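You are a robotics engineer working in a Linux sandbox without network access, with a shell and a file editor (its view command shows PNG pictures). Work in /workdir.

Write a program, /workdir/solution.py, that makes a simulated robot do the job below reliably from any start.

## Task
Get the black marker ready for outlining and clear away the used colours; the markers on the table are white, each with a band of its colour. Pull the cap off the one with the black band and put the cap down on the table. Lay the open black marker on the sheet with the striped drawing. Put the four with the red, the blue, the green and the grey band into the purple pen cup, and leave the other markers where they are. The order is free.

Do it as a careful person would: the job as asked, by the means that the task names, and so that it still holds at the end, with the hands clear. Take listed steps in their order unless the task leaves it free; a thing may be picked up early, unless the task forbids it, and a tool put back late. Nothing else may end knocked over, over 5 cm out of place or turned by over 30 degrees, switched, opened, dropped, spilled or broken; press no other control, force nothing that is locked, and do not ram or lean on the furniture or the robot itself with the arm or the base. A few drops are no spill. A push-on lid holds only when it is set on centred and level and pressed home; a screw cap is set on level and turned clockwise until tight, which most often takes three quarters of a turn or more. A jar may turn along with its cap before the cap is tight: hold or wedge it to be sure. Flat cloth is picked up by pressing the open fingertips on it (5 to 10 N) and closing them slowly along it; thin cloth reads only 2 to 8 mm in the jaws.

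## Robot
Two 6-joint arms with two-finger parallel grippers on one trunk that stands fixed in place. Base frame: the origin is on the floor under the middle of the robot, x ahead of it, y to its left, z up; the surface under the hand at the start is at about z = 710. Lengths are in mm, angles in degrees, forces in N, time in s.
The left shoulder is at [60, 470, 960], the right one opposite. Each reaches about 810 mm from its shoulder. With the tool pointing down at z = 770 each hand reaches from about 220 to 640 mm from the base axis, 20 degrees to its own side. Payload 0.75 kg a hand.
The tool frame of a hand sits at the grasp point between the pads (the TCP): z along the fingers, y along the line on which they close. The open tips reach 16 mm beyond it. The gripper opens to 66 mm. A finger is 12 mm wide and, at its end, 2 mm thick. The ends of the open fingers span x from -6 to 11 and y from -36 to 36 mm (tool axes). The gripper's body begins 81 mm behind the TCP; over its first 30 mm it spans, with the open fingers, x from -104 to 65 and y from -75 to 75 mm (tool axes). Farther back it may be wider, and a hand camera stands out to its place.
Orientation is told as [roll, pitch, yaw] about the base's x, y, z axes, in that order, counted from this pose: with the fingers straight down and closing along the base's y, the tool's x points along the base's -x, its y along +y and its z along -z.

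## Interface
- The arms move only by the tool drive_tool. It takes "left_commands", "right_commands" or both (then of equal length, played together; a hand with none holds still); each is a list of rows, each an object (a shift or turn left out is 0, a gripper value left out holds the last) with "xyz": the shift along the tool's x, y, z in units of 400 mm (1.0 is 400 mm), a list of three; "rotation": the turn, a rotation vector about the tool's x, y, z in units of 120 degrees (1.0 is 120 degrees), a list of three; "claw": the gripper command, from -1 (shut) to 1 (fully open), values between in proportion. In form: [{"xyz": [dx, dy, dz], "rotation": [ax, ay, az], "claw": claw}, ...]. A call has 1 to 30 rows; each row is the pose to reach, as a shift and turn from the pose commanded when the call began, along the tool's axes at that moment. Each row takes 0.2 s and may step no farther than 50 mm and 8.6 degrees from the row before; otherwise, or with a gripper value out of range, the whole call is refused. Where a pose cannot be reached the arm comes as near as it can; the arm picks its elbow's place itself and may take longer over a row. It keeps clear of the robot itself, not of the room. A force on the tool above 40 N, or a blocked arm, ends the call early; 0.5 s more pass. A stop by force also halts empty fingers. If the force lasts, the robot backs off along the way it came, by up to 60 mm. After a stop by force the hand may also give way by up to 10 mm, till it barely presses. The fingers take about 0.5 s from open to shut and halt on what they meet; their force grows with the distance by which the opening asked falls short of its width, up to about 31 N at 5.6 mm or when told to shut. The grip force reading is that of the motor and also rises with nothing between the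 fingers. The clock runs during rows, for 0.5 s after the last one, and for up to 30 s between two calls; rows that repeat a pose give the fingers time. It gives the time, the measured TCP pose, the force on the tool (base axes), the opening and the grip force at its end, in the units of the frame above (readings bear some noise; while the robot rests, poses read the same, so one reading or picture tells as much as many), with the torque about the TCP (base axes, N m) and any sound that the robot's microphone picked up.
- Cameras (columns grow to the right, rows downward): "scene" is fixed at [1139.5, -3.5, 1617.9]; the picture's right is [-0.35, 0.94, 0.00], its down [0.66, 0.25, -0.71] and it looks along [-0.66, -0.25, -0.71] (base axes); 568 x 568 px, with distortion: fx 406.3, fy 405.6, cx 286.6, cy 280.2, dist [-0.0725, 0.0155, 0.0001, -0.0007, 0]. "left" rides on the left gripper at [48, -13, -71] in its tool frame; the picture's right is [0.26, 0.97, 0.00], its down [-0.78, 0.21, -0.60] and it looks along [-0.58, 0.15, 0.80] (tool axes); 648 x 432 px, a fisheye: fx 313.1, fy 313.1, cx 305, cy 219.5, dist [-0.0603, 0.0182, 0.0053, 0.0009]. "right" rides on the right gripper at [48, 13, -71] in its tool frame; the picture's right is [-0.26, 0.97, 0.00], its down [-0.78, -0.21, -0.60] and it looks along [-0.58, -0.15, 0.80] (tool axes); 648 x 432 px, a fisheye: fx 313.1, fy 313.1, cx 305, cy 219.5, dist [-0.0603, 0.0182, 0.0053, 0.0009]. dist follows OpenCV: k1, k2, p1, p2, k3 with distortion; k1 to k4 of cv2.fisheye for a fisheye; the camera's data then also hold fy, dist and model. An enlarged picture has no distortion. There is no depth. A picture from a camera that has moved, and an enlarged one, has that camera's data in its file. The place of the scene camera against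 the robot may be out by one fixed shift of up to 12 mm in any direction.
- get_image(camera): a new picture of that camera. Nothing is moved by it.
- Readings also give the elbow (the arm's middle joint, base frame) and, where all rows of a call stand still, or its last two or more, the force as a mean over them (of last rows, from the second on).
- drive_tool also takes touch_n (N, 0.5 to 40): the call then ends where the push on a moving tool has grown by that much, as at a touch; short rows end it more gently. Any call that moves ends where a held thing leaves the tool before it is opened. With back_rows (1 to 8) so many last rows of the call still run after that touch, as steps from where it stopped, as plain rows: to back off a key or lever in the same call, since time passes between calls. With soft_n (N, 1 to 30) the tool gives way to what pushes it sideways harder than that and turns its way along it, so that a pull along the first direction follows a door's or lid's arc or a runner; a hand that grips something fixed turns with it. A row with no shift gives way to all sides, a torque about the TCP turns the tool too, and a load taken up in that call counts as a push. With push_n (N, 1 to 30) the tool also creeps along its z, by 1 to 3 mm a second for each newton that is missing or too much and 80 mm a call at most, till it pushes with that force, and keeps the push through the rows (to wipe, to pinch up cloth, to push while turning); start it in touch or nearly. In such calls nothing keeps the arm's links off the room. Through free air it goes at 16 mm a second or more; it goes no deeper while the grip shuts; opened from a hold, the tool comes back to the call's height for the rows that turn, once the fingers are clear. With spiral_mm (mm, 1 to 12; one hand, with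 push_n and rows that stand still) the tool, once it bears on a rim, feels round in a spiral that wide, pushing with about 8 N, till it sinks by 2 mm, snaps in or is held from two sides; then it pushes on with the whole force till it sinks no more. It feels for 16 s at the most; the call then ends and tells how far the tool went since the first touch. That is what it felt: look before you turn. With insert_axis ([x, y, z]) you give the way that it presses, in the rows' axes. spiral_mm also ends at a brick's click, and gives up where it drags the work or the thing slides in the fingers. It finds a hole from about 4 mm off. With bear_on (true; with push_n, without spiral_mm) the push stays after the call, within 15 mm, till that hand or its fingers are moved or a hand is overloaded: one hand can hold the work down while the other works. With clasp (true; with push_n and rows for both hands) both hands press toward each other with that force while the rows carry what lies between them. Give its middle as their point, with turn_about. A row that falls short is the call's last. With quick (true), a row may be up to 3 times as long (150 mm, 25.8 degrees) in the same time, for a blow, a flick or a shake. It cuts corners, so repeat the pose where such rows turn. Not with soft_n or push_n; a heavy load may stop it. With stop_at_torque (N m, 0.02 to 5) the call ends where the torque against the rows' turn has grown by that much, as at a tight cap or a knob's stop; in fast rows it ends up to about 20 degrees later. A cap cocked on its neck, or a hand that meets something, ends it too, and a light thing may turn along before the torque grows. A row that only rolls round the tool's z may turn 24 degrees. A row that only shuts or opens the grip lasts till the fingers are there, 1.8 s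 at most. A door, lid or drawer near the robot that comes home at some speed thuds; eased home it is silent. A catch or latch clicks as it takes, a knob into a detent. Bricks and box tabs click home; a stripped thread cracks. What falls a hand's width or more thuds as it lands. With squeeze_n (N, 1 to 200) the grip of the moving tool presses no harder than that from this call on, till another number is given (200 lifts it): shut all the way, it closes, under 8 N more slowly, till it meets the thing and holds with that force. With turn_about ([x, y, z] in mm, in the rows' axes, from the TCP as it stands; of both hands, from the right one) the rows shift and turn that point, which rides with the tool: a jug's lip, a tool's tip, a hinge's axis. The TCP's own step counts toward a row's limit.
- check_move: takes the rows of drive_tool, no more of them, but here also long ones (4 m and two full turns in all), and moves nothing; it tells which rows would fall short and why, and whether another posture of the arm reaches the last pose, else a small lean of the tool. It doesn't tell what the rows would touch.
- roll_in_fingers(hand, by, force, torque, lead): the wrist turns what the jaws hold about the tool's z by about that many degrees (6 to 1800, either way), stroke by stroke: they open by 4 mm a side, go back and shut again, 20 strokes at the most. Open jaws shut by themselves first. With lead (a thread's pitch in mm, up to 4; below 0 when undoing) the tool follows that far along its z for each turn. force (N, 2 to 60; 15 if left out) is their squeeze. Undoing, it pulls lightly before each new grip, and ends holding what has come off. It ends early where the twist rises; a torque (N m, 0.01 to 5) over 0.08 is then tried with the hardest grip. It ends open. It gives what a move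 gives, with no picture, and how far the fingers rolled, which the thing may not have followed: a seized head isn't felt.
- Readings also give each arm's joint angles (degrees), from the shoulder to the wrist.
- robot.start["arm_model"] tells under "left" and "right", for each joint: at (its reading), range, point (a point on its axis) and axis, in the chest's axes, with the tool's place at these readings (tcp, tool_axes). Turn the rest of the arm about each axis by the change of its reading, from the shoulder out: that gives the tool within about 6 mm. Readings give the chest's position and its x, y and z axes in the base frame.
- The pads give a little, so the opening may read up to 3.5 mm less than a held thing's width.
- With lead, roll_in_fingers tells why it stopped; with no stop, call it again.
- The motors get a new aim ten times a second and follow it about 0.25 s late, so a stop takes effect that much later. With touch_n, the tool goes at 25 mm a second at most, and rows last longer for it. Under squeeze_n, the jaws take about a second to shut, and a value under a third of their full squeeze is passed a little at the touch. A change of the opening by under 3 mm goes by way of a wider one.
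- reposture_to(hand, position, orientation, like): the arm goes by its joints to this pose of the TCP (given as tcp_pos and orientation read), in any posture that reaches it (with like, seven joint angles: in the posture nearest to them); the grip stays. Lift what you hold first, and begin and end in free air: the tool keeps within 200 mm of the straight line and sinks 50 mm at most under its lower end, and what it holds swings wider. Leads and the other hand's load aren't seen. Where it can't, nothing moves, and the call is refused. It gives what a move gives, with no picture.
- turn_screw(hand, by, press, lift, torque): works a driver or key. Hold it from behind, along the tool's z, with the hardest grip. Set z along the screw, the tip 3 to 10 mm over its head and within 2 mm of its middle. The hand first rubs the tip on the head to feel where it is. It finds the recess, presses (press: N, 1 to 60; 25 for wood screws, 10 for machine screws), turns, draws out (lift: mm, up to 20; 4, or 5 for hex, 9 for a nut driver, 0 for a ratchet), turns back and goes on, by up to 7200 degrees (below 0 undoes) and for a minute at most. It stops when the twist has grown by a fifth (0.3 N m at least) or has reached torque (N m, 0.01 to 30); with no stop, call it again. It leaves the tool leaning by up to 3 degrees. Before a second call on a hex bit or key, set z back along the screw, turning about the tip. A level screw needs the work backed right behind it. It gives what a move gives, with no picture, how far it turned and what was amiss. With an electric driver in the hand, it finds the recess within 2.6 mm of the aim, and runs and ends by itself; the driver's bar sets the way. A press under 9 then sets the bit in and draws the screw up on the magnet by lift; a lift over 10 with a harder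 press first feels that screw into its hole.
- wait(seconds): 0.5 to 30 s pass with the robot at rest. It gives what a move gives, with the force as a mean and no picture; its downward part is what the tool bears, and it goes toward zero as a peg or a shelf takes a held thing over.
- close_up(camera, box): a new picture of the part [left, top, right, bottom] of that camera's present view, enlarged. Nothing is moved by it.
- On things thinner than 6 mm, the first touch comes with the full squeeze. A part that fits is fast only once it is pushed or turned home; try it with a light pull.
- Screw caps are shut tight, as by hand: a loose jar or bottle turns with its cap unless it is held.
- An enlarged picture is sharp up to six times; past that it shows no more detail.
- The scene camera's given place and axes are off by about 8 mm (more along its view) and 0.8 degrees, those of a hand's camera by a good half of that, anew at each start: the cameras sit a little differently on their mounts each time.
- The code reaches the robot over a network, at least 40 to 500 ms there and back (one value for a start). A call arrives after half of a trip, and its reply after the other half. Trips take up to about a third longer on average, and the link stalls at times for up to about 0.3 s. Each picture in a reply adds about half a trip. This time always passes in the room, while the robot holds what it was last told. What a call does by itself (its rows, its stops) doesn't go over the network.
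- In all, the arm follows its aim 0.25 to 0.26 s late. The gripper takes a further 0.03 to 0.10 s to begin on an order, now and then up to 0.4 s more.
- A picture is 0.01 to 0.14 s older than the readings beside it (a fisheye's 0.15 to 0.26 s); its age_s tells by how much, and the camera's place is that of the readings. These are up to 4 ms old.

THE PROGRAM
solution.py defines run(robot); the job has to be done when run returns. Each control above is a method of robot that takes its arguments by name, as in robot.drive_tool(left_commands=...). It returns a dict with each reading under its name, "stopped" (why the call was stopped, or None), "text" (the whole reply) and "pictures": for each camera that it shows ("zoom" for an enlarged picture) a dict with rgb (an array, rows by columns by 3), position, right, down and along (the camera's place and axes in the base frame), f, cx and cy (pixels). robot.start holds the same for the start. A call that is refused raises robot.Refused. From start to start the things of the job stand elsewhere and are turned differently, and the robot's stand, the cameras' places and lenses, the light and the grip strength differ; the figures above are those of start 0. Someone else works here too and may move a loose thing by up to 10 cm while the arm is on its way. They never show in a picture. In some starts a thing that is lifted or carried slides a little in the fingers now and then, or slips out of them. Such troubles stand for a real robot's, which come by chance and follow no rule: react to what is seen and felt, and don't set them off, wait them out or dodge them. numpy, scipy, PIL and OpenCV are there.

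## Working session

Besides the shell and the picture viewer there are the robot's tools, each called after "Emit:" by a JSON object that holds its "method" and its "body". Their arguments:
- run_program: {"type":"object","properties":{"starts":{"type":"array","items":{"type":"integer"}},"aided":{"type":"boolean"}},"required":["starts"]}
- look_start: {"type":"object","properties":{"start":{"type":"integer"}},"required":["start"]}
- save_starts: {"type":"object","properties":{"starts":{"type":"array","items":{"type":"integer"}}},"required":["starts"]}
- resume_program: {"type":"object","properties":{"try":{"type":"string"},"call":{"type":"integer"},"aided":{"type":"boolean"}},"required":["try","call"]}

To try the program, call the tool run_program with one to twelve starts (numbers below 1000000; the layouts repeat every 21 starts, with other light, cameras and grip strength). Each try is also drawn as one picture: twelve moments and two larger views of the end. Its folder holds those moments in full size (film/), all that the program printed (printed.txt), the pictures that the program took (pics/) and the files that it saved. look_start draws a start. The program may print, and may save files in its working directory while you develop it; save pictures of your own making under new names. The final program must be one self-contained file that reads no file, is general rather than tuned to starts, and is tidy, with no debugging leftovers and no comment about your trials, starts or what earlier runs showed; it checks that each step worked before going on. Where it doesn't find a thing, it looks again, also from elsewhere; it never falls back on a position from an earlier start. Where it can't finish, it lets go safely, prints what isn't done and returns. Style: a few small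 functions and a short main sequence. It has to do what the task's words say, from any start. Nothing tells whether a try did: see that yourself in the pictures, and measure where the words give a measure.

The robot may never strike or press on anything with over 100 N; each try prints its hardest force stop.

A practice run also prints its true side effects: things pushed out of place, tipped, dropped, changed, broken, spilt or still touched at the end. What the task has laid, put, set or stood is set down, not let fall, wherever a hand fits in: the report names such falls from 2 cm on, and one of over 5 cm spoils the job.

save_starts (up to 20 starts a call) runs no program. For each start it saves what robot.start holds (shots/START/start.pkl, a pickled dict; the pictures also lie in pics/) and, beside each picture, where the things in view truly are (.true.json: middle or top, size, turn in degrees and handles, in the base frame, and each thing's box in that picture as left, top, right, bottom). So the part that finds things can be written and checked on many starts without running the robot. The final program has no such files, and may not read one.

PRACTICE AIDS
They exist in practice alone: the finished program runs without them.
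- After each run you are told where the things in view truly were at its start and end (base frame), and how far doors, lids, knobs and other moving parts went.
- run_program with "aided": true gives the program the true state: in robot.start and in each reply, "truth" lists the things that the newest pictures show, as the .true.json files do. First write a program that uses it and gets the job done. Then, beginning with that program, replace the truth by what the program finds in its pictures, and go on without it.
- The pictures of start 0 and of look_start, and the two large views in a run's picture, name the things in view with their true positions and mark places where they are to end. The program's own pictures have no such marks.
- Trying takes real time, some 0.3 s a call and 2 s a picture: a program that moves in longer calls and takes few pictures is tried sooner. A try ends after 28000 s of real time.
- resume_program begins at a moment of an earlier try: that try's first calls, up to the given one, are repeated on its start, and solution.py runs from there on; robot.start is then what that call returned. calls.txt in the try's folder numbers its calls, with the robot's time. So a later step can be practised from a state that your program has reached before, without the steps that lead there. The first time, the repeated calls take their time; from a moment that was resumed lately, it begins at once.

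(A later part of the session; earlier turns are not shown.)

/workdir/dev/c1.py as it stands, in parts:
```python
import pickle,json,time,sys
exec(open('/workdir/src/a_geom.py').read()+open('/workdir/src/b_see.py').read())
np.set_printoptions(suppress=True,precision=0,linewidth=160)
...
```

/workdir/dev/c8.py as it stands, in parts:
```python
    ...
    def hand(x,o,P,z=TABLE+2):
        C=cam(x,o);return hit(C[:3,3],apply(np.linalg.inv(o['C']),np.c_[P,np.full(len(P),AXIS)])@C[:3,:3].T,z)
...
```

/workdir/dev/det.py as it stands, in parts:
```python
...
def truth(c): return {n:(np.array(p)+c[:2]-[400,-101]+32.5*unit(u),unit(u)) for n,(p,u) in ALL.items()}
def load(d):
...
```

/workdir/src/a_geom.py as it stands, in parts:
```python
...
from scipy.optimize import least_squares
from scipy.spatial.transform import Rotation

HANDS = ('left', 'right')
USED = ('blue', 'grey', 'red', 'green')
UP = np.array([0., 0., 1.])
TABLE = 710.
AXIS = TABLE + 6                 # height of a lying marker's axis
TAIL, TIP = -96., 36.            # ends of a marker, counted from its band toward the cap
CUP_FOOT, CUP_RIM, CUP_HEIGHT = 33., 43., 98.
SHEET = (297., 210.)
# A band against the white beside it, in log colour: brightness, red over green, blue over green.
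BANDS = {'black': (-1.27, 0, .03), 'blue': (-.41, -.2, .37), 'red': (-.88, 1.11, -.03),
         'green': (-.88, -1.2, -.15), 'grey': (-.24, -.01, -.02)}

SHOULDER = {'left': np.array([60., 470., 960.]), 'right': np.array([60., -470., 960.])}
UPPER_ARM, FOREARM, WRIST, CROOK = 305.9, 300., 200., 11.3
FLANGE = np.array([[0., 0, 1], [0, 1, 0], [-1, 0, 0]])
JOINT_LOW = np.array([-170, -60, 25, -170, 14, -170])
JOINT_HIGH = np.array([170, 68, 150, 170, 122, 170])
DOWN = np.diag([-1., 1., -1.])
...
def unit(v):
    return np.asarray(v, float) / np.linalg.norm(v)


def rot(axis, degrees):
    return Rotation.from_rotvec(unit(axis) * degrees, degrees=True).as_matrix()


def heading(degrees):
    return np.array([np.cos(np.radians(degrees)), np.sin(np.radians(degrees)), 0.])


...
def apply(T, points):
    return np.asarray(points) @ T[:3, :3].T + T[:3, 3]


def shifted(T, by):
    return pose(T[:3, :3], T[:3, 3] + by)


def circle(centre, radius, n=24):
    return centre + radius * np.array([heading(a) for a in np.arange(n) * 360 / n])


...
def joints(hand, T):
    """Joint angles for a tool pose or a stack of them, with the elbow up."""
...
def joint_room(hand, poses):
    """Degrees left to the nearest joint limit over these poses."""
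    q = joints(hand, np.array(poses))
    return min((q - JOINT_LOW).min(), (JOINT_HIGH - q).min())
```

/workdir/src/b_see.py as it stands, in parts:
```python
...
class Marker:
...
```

View /tmp/o.png

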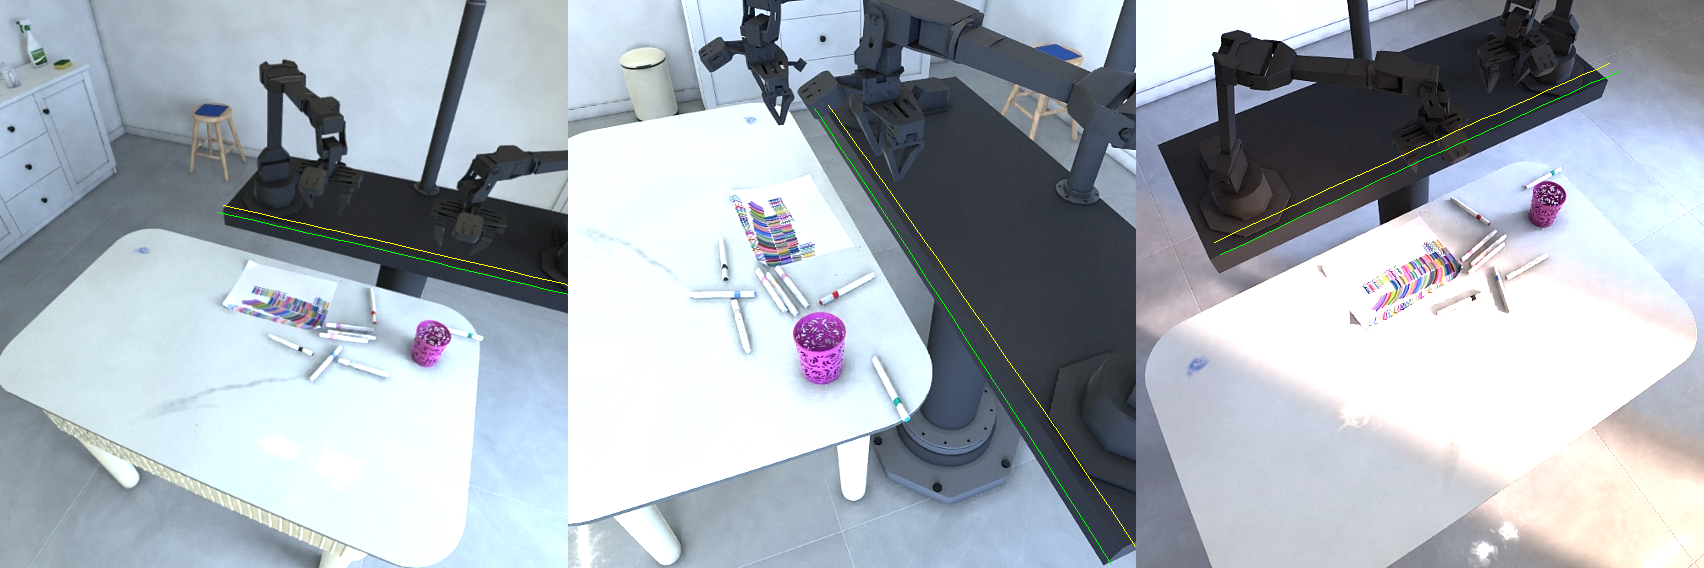

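```bash
cd /workdir/src; cat > c_plan.py <<'E'
# ---------------------------------------------------------------- planning

@dataclass
class World:
    markers: list
    cup: np.ndarray = None       # middle of its foot
    sheet: np.ndarray = None     # pose
    caps: list = field(default_factory=list)

    def marker(self, colour):
        return next((m for m in self.markers if m.colour == colour), None)

    def obstacles(self, without=None):
        """Balls (x, y, z, radius) that the hands must keep out of."""
        parts = [(m.points(), 7) for m in self.markers if m is not without] + [([cap], 18) for cap in self.caps]
        parts.append(([[PLATFORM[0], y, PLATFORM[1]] for y in range(-600, 601, 20)], 15))
        if self.cup is not None:
            parts += [(circle(self.cup + z * UP, CUP_FOOT + z / 8, 16), 10) for z in range(10, 131, 20)]
        return np.concatenate([np.c_[points, np.full(len(points), radius)] for points, radius in parts])


@dataclass
class Grasp:
    """A hold across a marker near one end; the fingers tilt toward the other, free end."""
    hand: str
    place: float
    tilt: float
    roll: float
    opening: float = 26.
    cost: float = 0.

    def free_end(self):
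        return TAIL if self.place > (TAIL + TIP) / 2 else TIP

    def pose(self, marker):
        free = marker.way * np.sign(self.free_end())
        return self.holding(marker.at(self.place), free, np.cross(UP, free), self.roll)

    def holding(self, point, free, across, roll=0):
        R = np.c_[-free, across, np.cross(-free, across)] @ rot([1, 0, 0], roll) @ rot([0, 1, 0], -self.tilt)
        return pose(R, point - R @ [1, 0, 11 + self.tilt / 12])

    def over_cup(self, foot, way, lean):
        """The pose that has the free end at foot and the top leaning away from the hand."""
        up = rot(np.cross(UP, way), lean) @ UP
        return self.holding(foot + abs(self.free_end() - self.place) * up, -up, -np.cross(UP, way))


def backed(T, by):
    return shifted(T, -by * T[:3, 2])


def hand_boxes(gap):
    """Fingers, rail, camera, housing and wrist as pairs of opposite corners in the tool frame."""
    y = gap / 2
    return np.array([[[-8, -y - 6, 5], [10, y + 6, 17]], [[-15, -y - 15, -20], [17, y + 15, 5]],
                     [[-27, -y - 24, -81], [27, y + 24, -20]], [[-25, -75, -110], [25, 75, -81]],
                     [[25, -30, -100], [65, 30, -68]], [[-104, -28, -150], [-25, 28, -98]],
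                     [[-38, -45, -240], [38, 45, -110]]])


def hand_points(gap):
    return np.array([p for low, high in hand_boxes(gap) for p in product(*np.linspace(low, high, 3).T)])


def clearance(poses, gap, obstacles):
    boxes = hand_boxes(gap)
    points = np.array([apply(np.linalg.inv(T), obstacles[:, :3]) for T in poses])[:, :, None]
    outside = np.maximum(np.maximum(boxes[:, 0] - points, points - boxes[:, 1]), 0)
    return (np.linalg.norm(outside, axis=3).min((0, 2)) - obstacles[:, 3]).min()


def fitted(grasp, marker, obstacles):
    """The grasp with its opening and cost at this marker, or None where it is out of reach or has no room."""
    T = grasp.pose(marker)
    path = [T, shifted(T, 30 * UP), backed(T, NEAR)]
    room = joint_room(grasp.hand, path)
    if room > 2:
        for opening in (36, 26):
            free = clearance(path, opening, obstacles)
            if free > 2:
                cost = (abs(grasp.tilt - 22) / 15 + abs(grasp.roll) / 8 + (36 - opening) / 10
                        + max(0, 10 - room) / 3 + max(0, 12 - free) / 4)
                return replace(grasp, opening=opening, cost=cost)
    return None


def grasps(marker, obstacles, hands=HANDS, places=(BY_CAP, BY_TAIL), tilts=(0, 12, 22, 32, 40)):
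    """The ways to take this marker, the best first."""
    options = [fitted(Grasp(*g), marker, obstacles) for g in product(hands, places, tilts, (0, -12, 12))]
    return sorted((g for g in options if g), key=lambda g: g.cost)


def cup_path(grasp, cup, way, lean):
    """The poses to look at the cup from, over it, just inside it and at its bottom."""
    return [grasp.over_cup(cup + along * way + height * UP, way, lean)
            for along, height in ((-130, 150), (0, 150), (-3, 85), (-14, 14))]


def cup_entry(grasp, world):
    """The best (cost, way, lean) to bring the held marker into the cup, or None."""
    options, obstacles = [], World([]).obstacles()
    for angle, lean in product(range(-150, 151, 15), (15, 5)):
        path = cup_path(grasp, world.cup, heading(angle), lean)
        room = joint_room(grasp.hand, path)
        if room > 2 and grasp.tilt + lean > 20 and clearance(path, 26, obstacles) > 10:
            cost = abs(angle) / 90 + (15 - lean) / 10 + max(0, 12 - room) / 3 + max(0, 35 - grasp.tilt - lean) / 10
            options.append((cost, heading(angle), lean))
    return min(options, key=lambda o: o[0], default=None)


def plan_clearing(marker, world):
    """(cost, grasp) for the best grasp that also reaches into the cup, or None."""
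    options = []
    for grasp in grasps(marker, world.obstacles(marker)):
        if not options or grasp.cost < min(o[0] for o in options):
            entry = cup_entry(grasp, world)
            options += [(grasp.cost + entry[0], grasp)] if entry else []
    return min(options, key=lambda o: o[0], default=None)


def plan_uncapping(marker, world):
    """(cost, barrel grasp, cap grasp) for the two hands at the marker where it lies, or None."""
    options, obstacles = [], world.obstacles(marker)
    pulled = replace(marker, band=marker.at(PULL))
    for cap in grasps(marker, obstacles, places=[ON_CAP], tilts=(32, 40)):
        if fitted(cap, pulled, obstacles):
            other = [hand for hand in HANDS if hand != cap.hand]
            busy = apply(cap.pose(marker), hand_points(cap.opening))
            for barrel in grasps(marker, np.r_[obstacles, np.c_[busy, np.full(len(busy), 20)]], other,
                                 [BY_TAIL], (32, 40))[:1]:
                options.append((barrel.cost + cap.cost, barrel, cap))
    return min(options, key=lambda o: o[0], default=None)


def free_spots(marker, world):
    """Poses of the marker on bare table between the other things, the roomiest first."""
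    sheet = apply(world.sheet, [[x, y, 6] for x in np.linspace(-.5, .5, 16) * SHEET[0]
                                for y in np.linspace(-.5, .5, 12) * SHEET[1]])
    things = np.r_[world.obstacles(marker), np.c_[sheet, np.full(len(sheet), 7)]]
    things = things[things[:, 2] < PLATFORM[1] - 1]
    hull, nearest = Delaunay(np.r_[things[:, :2], world.known]), KDTree(things[:, :2])
    spots = [replace(marker, band=np.array([x, y, AXIS]), way=heading(a)) for x, y, a in product(
        np.arange(AREA[0][0], AREA[1][0], 20), np.arange(-300, 301, 20), range(0, 360, 15))]
    points = np.array([spot.at(np.linspace(TAIL, TIP + PULL, 12))[:, :2] for spot in spots])
    room = nearest.query(points)[0].min(1) * (hull.find_simplex(points) >= 0).all(1)
    return [spots[i] for i in np.argsort(-room) if room[i] > 35]


def plan_shift(marker, world, plan_next):
    """(grasp, spot) to lay the marker where plan_next finds a way on, or None."""
    obstacles, options = world.obstacles(marker), []
    picks = grasps(marker, obstacles)[:12]
    rest = replace(world, markers=[m for m in world.markers if m is not marker])
    for spot in free_spots(marker, world):
        lays = [(pick.cost + lay.cost, pick) for pick in picks if (lay := fitted(pick, spot, obstacles))]
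        if lays and (plan := plan_next(spot, rest)):
            cost, pick = min(lays, key=lambda o: o[0])
            options.append((cost + 2 * plan[0], pick, spot))
            if len(options) == 15:
                break
    return min(options, key=lambda o: o[0])[1:] if options else None


def plan_laying(grasp, marker, world):
    """The spot in the middle of the sheet that this grasp reaches best, or None."""
    options = []
    for angle in range(0, 360, 10):
        way = heading(angle)
        spot = replace(marker, band=np.r_[world.sheet[:2, 3], AXIS + 3] + 40 * way, way=way)
        if lay := fitted(grasp, spot, world.obstacles(marker)):
            options.append((lay.cost - abs(way @ world.sheet[:3, 0]), spot))
    return min(options, key=lambda o: o[0])[1] if options else None


def viewpoints(hand, target, count, steepest=.5):
    """Tool poses from which the hand's camera sees the target, as unlike each other as they can be."""
    poses = []
    for yaw, tilt, spin, distance in product(range(0, 360, 30), (0, 20, 40), range(0, 360, 45), (260, 360, 460)):
        R = rot(UP, yaw) @ rot([0, 1, 0], -tilt) @ DOWN @ rot(UP, spin)
        sight = R @ unit([-.33, 0, 1])
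        T = pose(R, target - distance * sight - R @ [48, 0, -71])
        if -sight[2] > steepest and T[2, 3] > HIGH + 20 and min(T[0, 3], backed(T, WRIST)[0, 3]) > 230:
            poses.append(T)
    q = joints(hand, np.array(poses))
    easy = ((q - JOINT_LOW).min(1) > 8) & ((JOINT_HIGH - q).min(1) > 8) & (np.abs(q[:, 3]) < 100)
    poses, q = np.array(poses)[easy], q[easy] * [3, 3, 3, 1, 1, 1]
    if not len(q):
        return []
    chosen = [np.argmin(np.linalg.norm(q - q.mean(0), axis=1))]
    while len(chosen) < min(count, len(q)):
        chosen.append(np.argmax(np.linalg.norm(q[:, None] - q[chosen], axis=2).min(1)))
    return poses[sorted(chosen, key=lambda i: q[i, 5])]


E
python3 - <<'E'
s=open('a_geom.py').read()
s=s.replace("from scipy.spatial.transform","from scipy.spatial import Delaunay, KDTree\nfrom scipy.spatial.transform")
s=s.replace("SHEET = (297., 210.)\n","""SHEET = (297., 210.)
BY_CAP, ON_CAP, BY_TAIL = 16., 23., -76.    # places to hold a marker
PULL = 45.                       # how far the cap is drawn
NEAR = 70.                       # from here a hand looks at what it is to take
HIGH = TABLE + 150               # clear of all that stands on the table
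AREA = np.array([[190., -560.], [720., 560.]])    # the part of the table within reach
PLATFORM = (160., 835.)          # x and z of the edge that the arms stand behind
""")
open('a_geom.py','w').write(s)
s=open('c_plan.py').read()
s=s.replace("    caps: list = field(default_factory=list)\n","    caps: list = field(default_factory=list)\n    known: np.ndarray = None     # x and y of places that are known to be table\n")
open('c_plan.py','w').write(s)
E
cd ../dev; cat > d1.py <<'E'
import pickle,json,time,sys
exec(''.join(open(f'/workdir/src/{n}.py').read() for n in('a_geom','b_see','c_plan')))
import det
from multiprocessing import Pool
np.set_printoptions(suppress=True,precision=0,linewidth=160)
def world(i):
    tr=json.load(open(f'/workdir/shots/{i}/pics/000_scene.true.json'));tr={t['name']:t for t in (tr if isinstance(tr,list) else tr['things'])}
    T=det.truth(np.array(tr['mauve marker']['centre']))
    M=[Marker(n if n in BANDS else None,np.r_[p,AXIS],np.r_[u,0],None) for n,(p,u) in T.items()]
    return World(M,np.r_[tr['pen cup']['centre'][:2],TABLE],pose(rot(UP,94),tr['striped drawing']['centre']),[],np.concatenate([m.points()[:,:2] for m in M]))
g2s=lambda g:f"{g.hand[0]}{g.place:.0f}/t{g.tilt}/r{g.roll}/o{g.opening}"
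def job(i):
    w=world(i);out=f'{i} cup {w.cup[:2]} m {w.markers[5].band[:2]}';t0=time.time()
    for c in USED:
        m=w.marker(c);p=plan_clearing(m,w)
        if p: e=cup_entry(p[1],w);out+=f' | {c} {g2s(p[1])} a{np.degrees(np.arctan2(e[1][1],e[1][0])):.0f} l{e[2]} c{p[0]:.1f}'
        else:
            s=plan_shift(m,w,plan_clearing);out+=f' | {c} '+('NONE' if not s else f'shift {g2s(s[0])} {s[1].band[:2]}')
        w.markers=[x for x in w.markers if x is not m]
    m=w.marker('black');s=plan_shift(m,w,plan_uncapping)
    if s:
        w.markers=[x for x in w.markers if x is not m];u=plan_uncapping(s[1],w);l=plan_laying(u[1],s[1],w)
        out+=f'\n     black {g2s(s[0])} {s[1].band[:2]} {s[1].way[:2]*10} c{u[0]:.1f} {g2s(u[1])} {g2s(u[2])} lay {None if l is None else l.way[:2]*10}'
    else: out+='\n     black NONE'
    return out+f' {time.time()-t0:.0f}s'
if __name__=='__main__':
    for o in Pool(2).imap(job,range(21)): print(o)
E
time python3 d1.py
```

```text
0 cup [418. 108.] m [ 408. -133.] | blue r16/t40/r0/o36 a30 l5 c5.0 | grey r16/t22/r0/o36 a30 l15 c1.0 | red r16/t12/r0/o36 a30 l15 c1.8 | green l16/t32/r0/o36 a0 l15 c1.1
     black r-76/t22/r0/o36 [310. 140.] [ 3. 10.] c3.6 r-76/t32/r-12/o36 l23/t40/r0/o36 lay [ 0. 10.] 2s
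1 cup [402. 154.] m [408. -83.] | blue r16/t22/r-12/o26 a45 l15 c6.3 | grey r16/t22/r12/o36 a45 l15 c3.5 | red l16/t12/r0/o36 a0 l15 c2.1 | green l16/t22/r0/o36 a0 l15 c1.2
     black r-76/t32/r0/o36 [310. 180.] [ 0. 10.] c1.3 r-76/t32/r0/o36 l23/t32/r0/o36 lay [ 0. 10.] 4s
2 cup [343.  47.] m [ 458. -133.] | blue r16/t40/r0/o36 a0 l15 c4.5 | grey r16/t32/r12/o36 a0 l15 c3.1 | red r-76/t22/r0/o36 a90 l15 c2.2 | green l16/t32/r0/o36 a0 l15 c0.7
     black r-76/t40/r0/o36 [430. 100.] [-3. 10.] c5.0 r-76/t40/r0/o36 l23/t40/r0/o36 lay [ 0. 10.] 3s
3 cup [411. 197.] m [408. -33.] | blue l16/t40/r0/o36 a0 l15 c4.5 | grey shift r16/t32/r12/o36 [490.  40.] | red l16/t12/r0/o36 a0 l15 c1.5 | green l16/t22/r0/o36 a0 l15 c1.2
     black r-76/t32/r0/o36 [310. 220.] [ 3. 10.] c3.1 r-76/t32/r0/o36 l23/t40/r0/o36 lay [ 0. 10.] 4s
4 cup [392. 176.] m [408. -33.] | blue l16/t40/r0/o36 a0 l15 c4.5 | grey l-76/t22/r12/o36 a0 l15 c4.1 | red l16/t12/r12/o36 a0 l15 c5.7 | green l16/t22/r0/o36 a0 l15 c1.2
     black r-76/t32/r0/o36 [310. 220.] [ 3. 10.] c2.2 r-76/t32/r0/o36 l23/t32/r0/o36 lay [ 0. 10.] 3s
5 cup [441. 123.] m [ 458. -133.] | blue r16/t22/r-12/o26 a75 l15 c6.5 | grey r16/t22/r12/o36 a75 l15 c4.4 | red r-76/t22/r0/o36 a75 l15 c2.8 | green l16/t22/r0/o36 a0 l15 c0.3
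     black r-76/t22/r0/o36 [350. 120.] [ 0. 10.] c4.3 r-76/t32/r0/o36 l23/t40/r0/o36 lay [ 0. 10.] 7s
6 cup [394. 103.] m [ 408. -133.] | blue r16/t40/r0/o36 a30 l5 c5.0 | grey r16/t22/r0/o36 a30 l15 c1.0 | red r16/t12/r0/o36 a30 l15 c1.8 | green l16/t32/r0/o36 a0 l15 c1.1
     black r-76/t22/r0/o36 [310. 120.] [ 0. 10.] c3.5 r-76/t32/r0/o36 l23/t40/r0/o36 lay [ 0. 10.] 6s
7 cup [400. 180.] m [408. -33.] | blue l16/t40/r0/o36 a0 l15 c4.5 | grey l-76/t22/r12/o36 a0 l15 c5.6 | red l16/t12/r12/o36 a0 l15 c4.2 | green l16/t22/r0/o36 a0 l15 c1.2
     black r-76/t22/r0/o36 [290. 180.] [ 0. 10.] c3.0 r-76/t32/r0/o36 l23/t32/r0/o36 lay [ 0. 10.] 4s
8 cup [433. 143.] m [408. -83.] | blue r16/t22/r-12/o26 a45 l15 c7.3 | grey r16/t22/r12/o36 a45 l15 c4.5 | red l16/t12/r0/o36 a0 l15 c2.1 | green l16/t22/r0/o36 a0 l15 c1.2
     black r-76/t22/r0/o36 [290. 140.] [ 0. 10.] c2.1 r-76/t32/r0/o36 l23/t32/r0/o36 lay [ 0. 10.] 2s
9 cup [398.  94.] m [408. -83.] | blue r16/t22/r-12/o26 a15 l15 c5.1 | grey r16/t22/r12/o36 a15 l15 c2.3 | red shift r-76/t0/r0/o36 [290.  40.] | green l16/t22/r0/o36 a0 l15 c1.2
     black r-76/t22/r0/o36 [310. 120.] [ 0. 10.] c2.0 r-76/t32/r0/o36 l23/t32/r0/o36 lay [ 0. 10.] 5s
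10 cup [430.  98.] m [408. -83.] | blue r16/t22/r-12/o26 a30 l15 c5.3 | grey r16/t22/r12/o36 a30 l15 c2.5 | red r16/t12/r12/o36 a30 l15 c6.2 | green l16/t22/r0/o36 a0 l15 c1.2
     black r-76/t22/r0/o36 [290. 140.] [ 0. 10.] c2.1 r-76/t32/r0/o36 l23/t32/r0/o36 lay [ 0. 10.] 2s
11 cup [406. 127.] m [408. -83.] | blue r16/t22/r-12/o26 a30 l15 c5.5 | grey r16/t22/r12/o36 a30 l15 c2.7 | red r16/t12/r12/o36 a30 l15 c4.7 | green l16/t22/r0/o36 a0 l15 c1.2
     black r-76/t22/r0/o36 [310. 140.] [ 0. 10.] c1.9 r-76/t32/r0/o36 l23/t40/r0/o36 lay [ 0. 10.] 4s
12 cup [448. 149.] m [408. -83.] | blue l16/t40/r12/o26 a0 l15 c8.6 | grey r16/t32/r12/o36 a75 l5 c5.3 | red l16/t22/r0/o36 a0 l15 c2.1 | green l16/t22/r0/o36 a0 l15 c1.2
     black r-76/t22/r0/o36 [310. 160.] [ 0. 10.] c1.3 r-76/t32/r0/o36 l23/t32/r0/o36 lay [ 0. 10.] 2s
13 cup [407. 116.] m [408. -83.] | blue r16/t22/r-12/o26 a30 l15 c5.3 | grey r16/t22/r12/o36 a30 l15 c2.5 | red r16/t12/r12/o36 a30 l15 c6.0 | green l16/t22/r0/o36 a0 l15 c1.2
     black r-76/t22/r0/o36 [310. 140.] [ 0. 10.] c1.3 r-76/t32/r0/o36 l23/t32/r0/o36 lay [ 0. 10.] 3s
14 cup [388.  80.] m [ 408. -133.] | blue r16/t40/r0/o36 a30 l15 c4.0 | grey r16/t22/r0/o36 a15 l15 c0.8 | red r16/t12/r12/o36 a15 l15 c4.4 | green l16/t32/r0/o36 a0 l15 c1.1
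     black r-76/t22/r0/o36 [290.  80.] [ 0. 10.] c4.1 r-76/t40/r0/o36 l23/t40/r0/o36 lay [ 0. 10.] 5s
15 cup [445. 173.] m [408. -83.] | blue l16/t40/r12/o26 a0 l15 c8.6 | grey r16/t22/r12/o36 a75 l5 c7.0 | red l16/t22/r-12/o36 a0 l15 c2.0 | green l16/t22/r0/o36 a0 l15 c1.2
     black r-76/t22/r0/o36 [310. 160.] [ 0. 10.] c1.3 r-76/t32/r0/o36 l23/t32/r0/o36 lay [ 0. 10.] 2s
16 cup [278.  83.] m [408. -83.] | blue r16/t40/r0/o36 a15 l15 c5.3 | grey l-76/t40/r0/o36 a0 l15 c2.0 | red NONE | green l16/t22/r0/o36 a-90 l15 c2.2
     black r-76/t22/r0/o36 [510.   0.] [ 0. 10.] c2.9 r-76/t32/r0/o36 l23/t32/r-12/o36 lay [ 0. 10.] 3s
17 cup [416. 118.] m [ 408. -133.] | blue r16/t40/r0/o36 a30 l5 c5.0 | grey r16/t22/r0/o36 a30 l15 c1.0 | red r16/t12/r0/o36 a30 l15 c1.8 | green l16/t32/r0/o36 a0 l15 c1.1
     black r-76/t22/r0/o36 [310. 140.] [ 0. 10.] c1.3 r-76/t32/r0/o36 l23/t32/r0/o36 lay [ 0. 10.] 3s
18 cup [432. 113.] m [408. -83.] | blue r16/t22/r-12/o26 a30 l15 c5.3 | grey r16/t22/r12/o36 a30 l15 c2.5 | red r16/t12/r12/o36 a30 l15 c4.3 | green l16/t22/r0/o36 a0 l15 c1.2
     black r-76/t22/r0/o36 [290. 140.] [ 0. 10.] c2.1 r-76/t32/r0/o36 l23/t32/r0/o36 lay [ 0. 10.] 2s
19 cup [305.  87.] m [408. -83.] | blue r16/t40/r0/o36 a15 l15 c5.3 | grey l-76/t40/r0/o36 a0 l15 c2.0 | red shift l-76/t0/r-12/o36 [510.  40.] | green l16/t22/r0/o36 a-90 l15 c2.2
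     black r-76/t22/r0/o36 [510.   0.] [ 0. 10.] c2.9 r-76/t32/r0/o36 l23/t32/r-12/o36 lay [ 0. 10.] 4s
20 cup [423. 125.] m [408. -83.] | blue r16/t22/r-12/o26 a30 l15 c5.9 | grey r16/t22/r12/o36 a30 l15 c3.1 | red l16/t12/r0/o36 a0 l15 c2.9 | green l16/t22/r0/o36 a0 l15 c1.2
     black r-76/t22/r0/o36 [290. 140.] [ 0. 10.] c2.1 r-76/t32/r0/o36 l23/t32/r0/o36 lay [ 0. 10.] 2s
real	0m36.346s
user	1m9.944s
sys	0m0.252s
```

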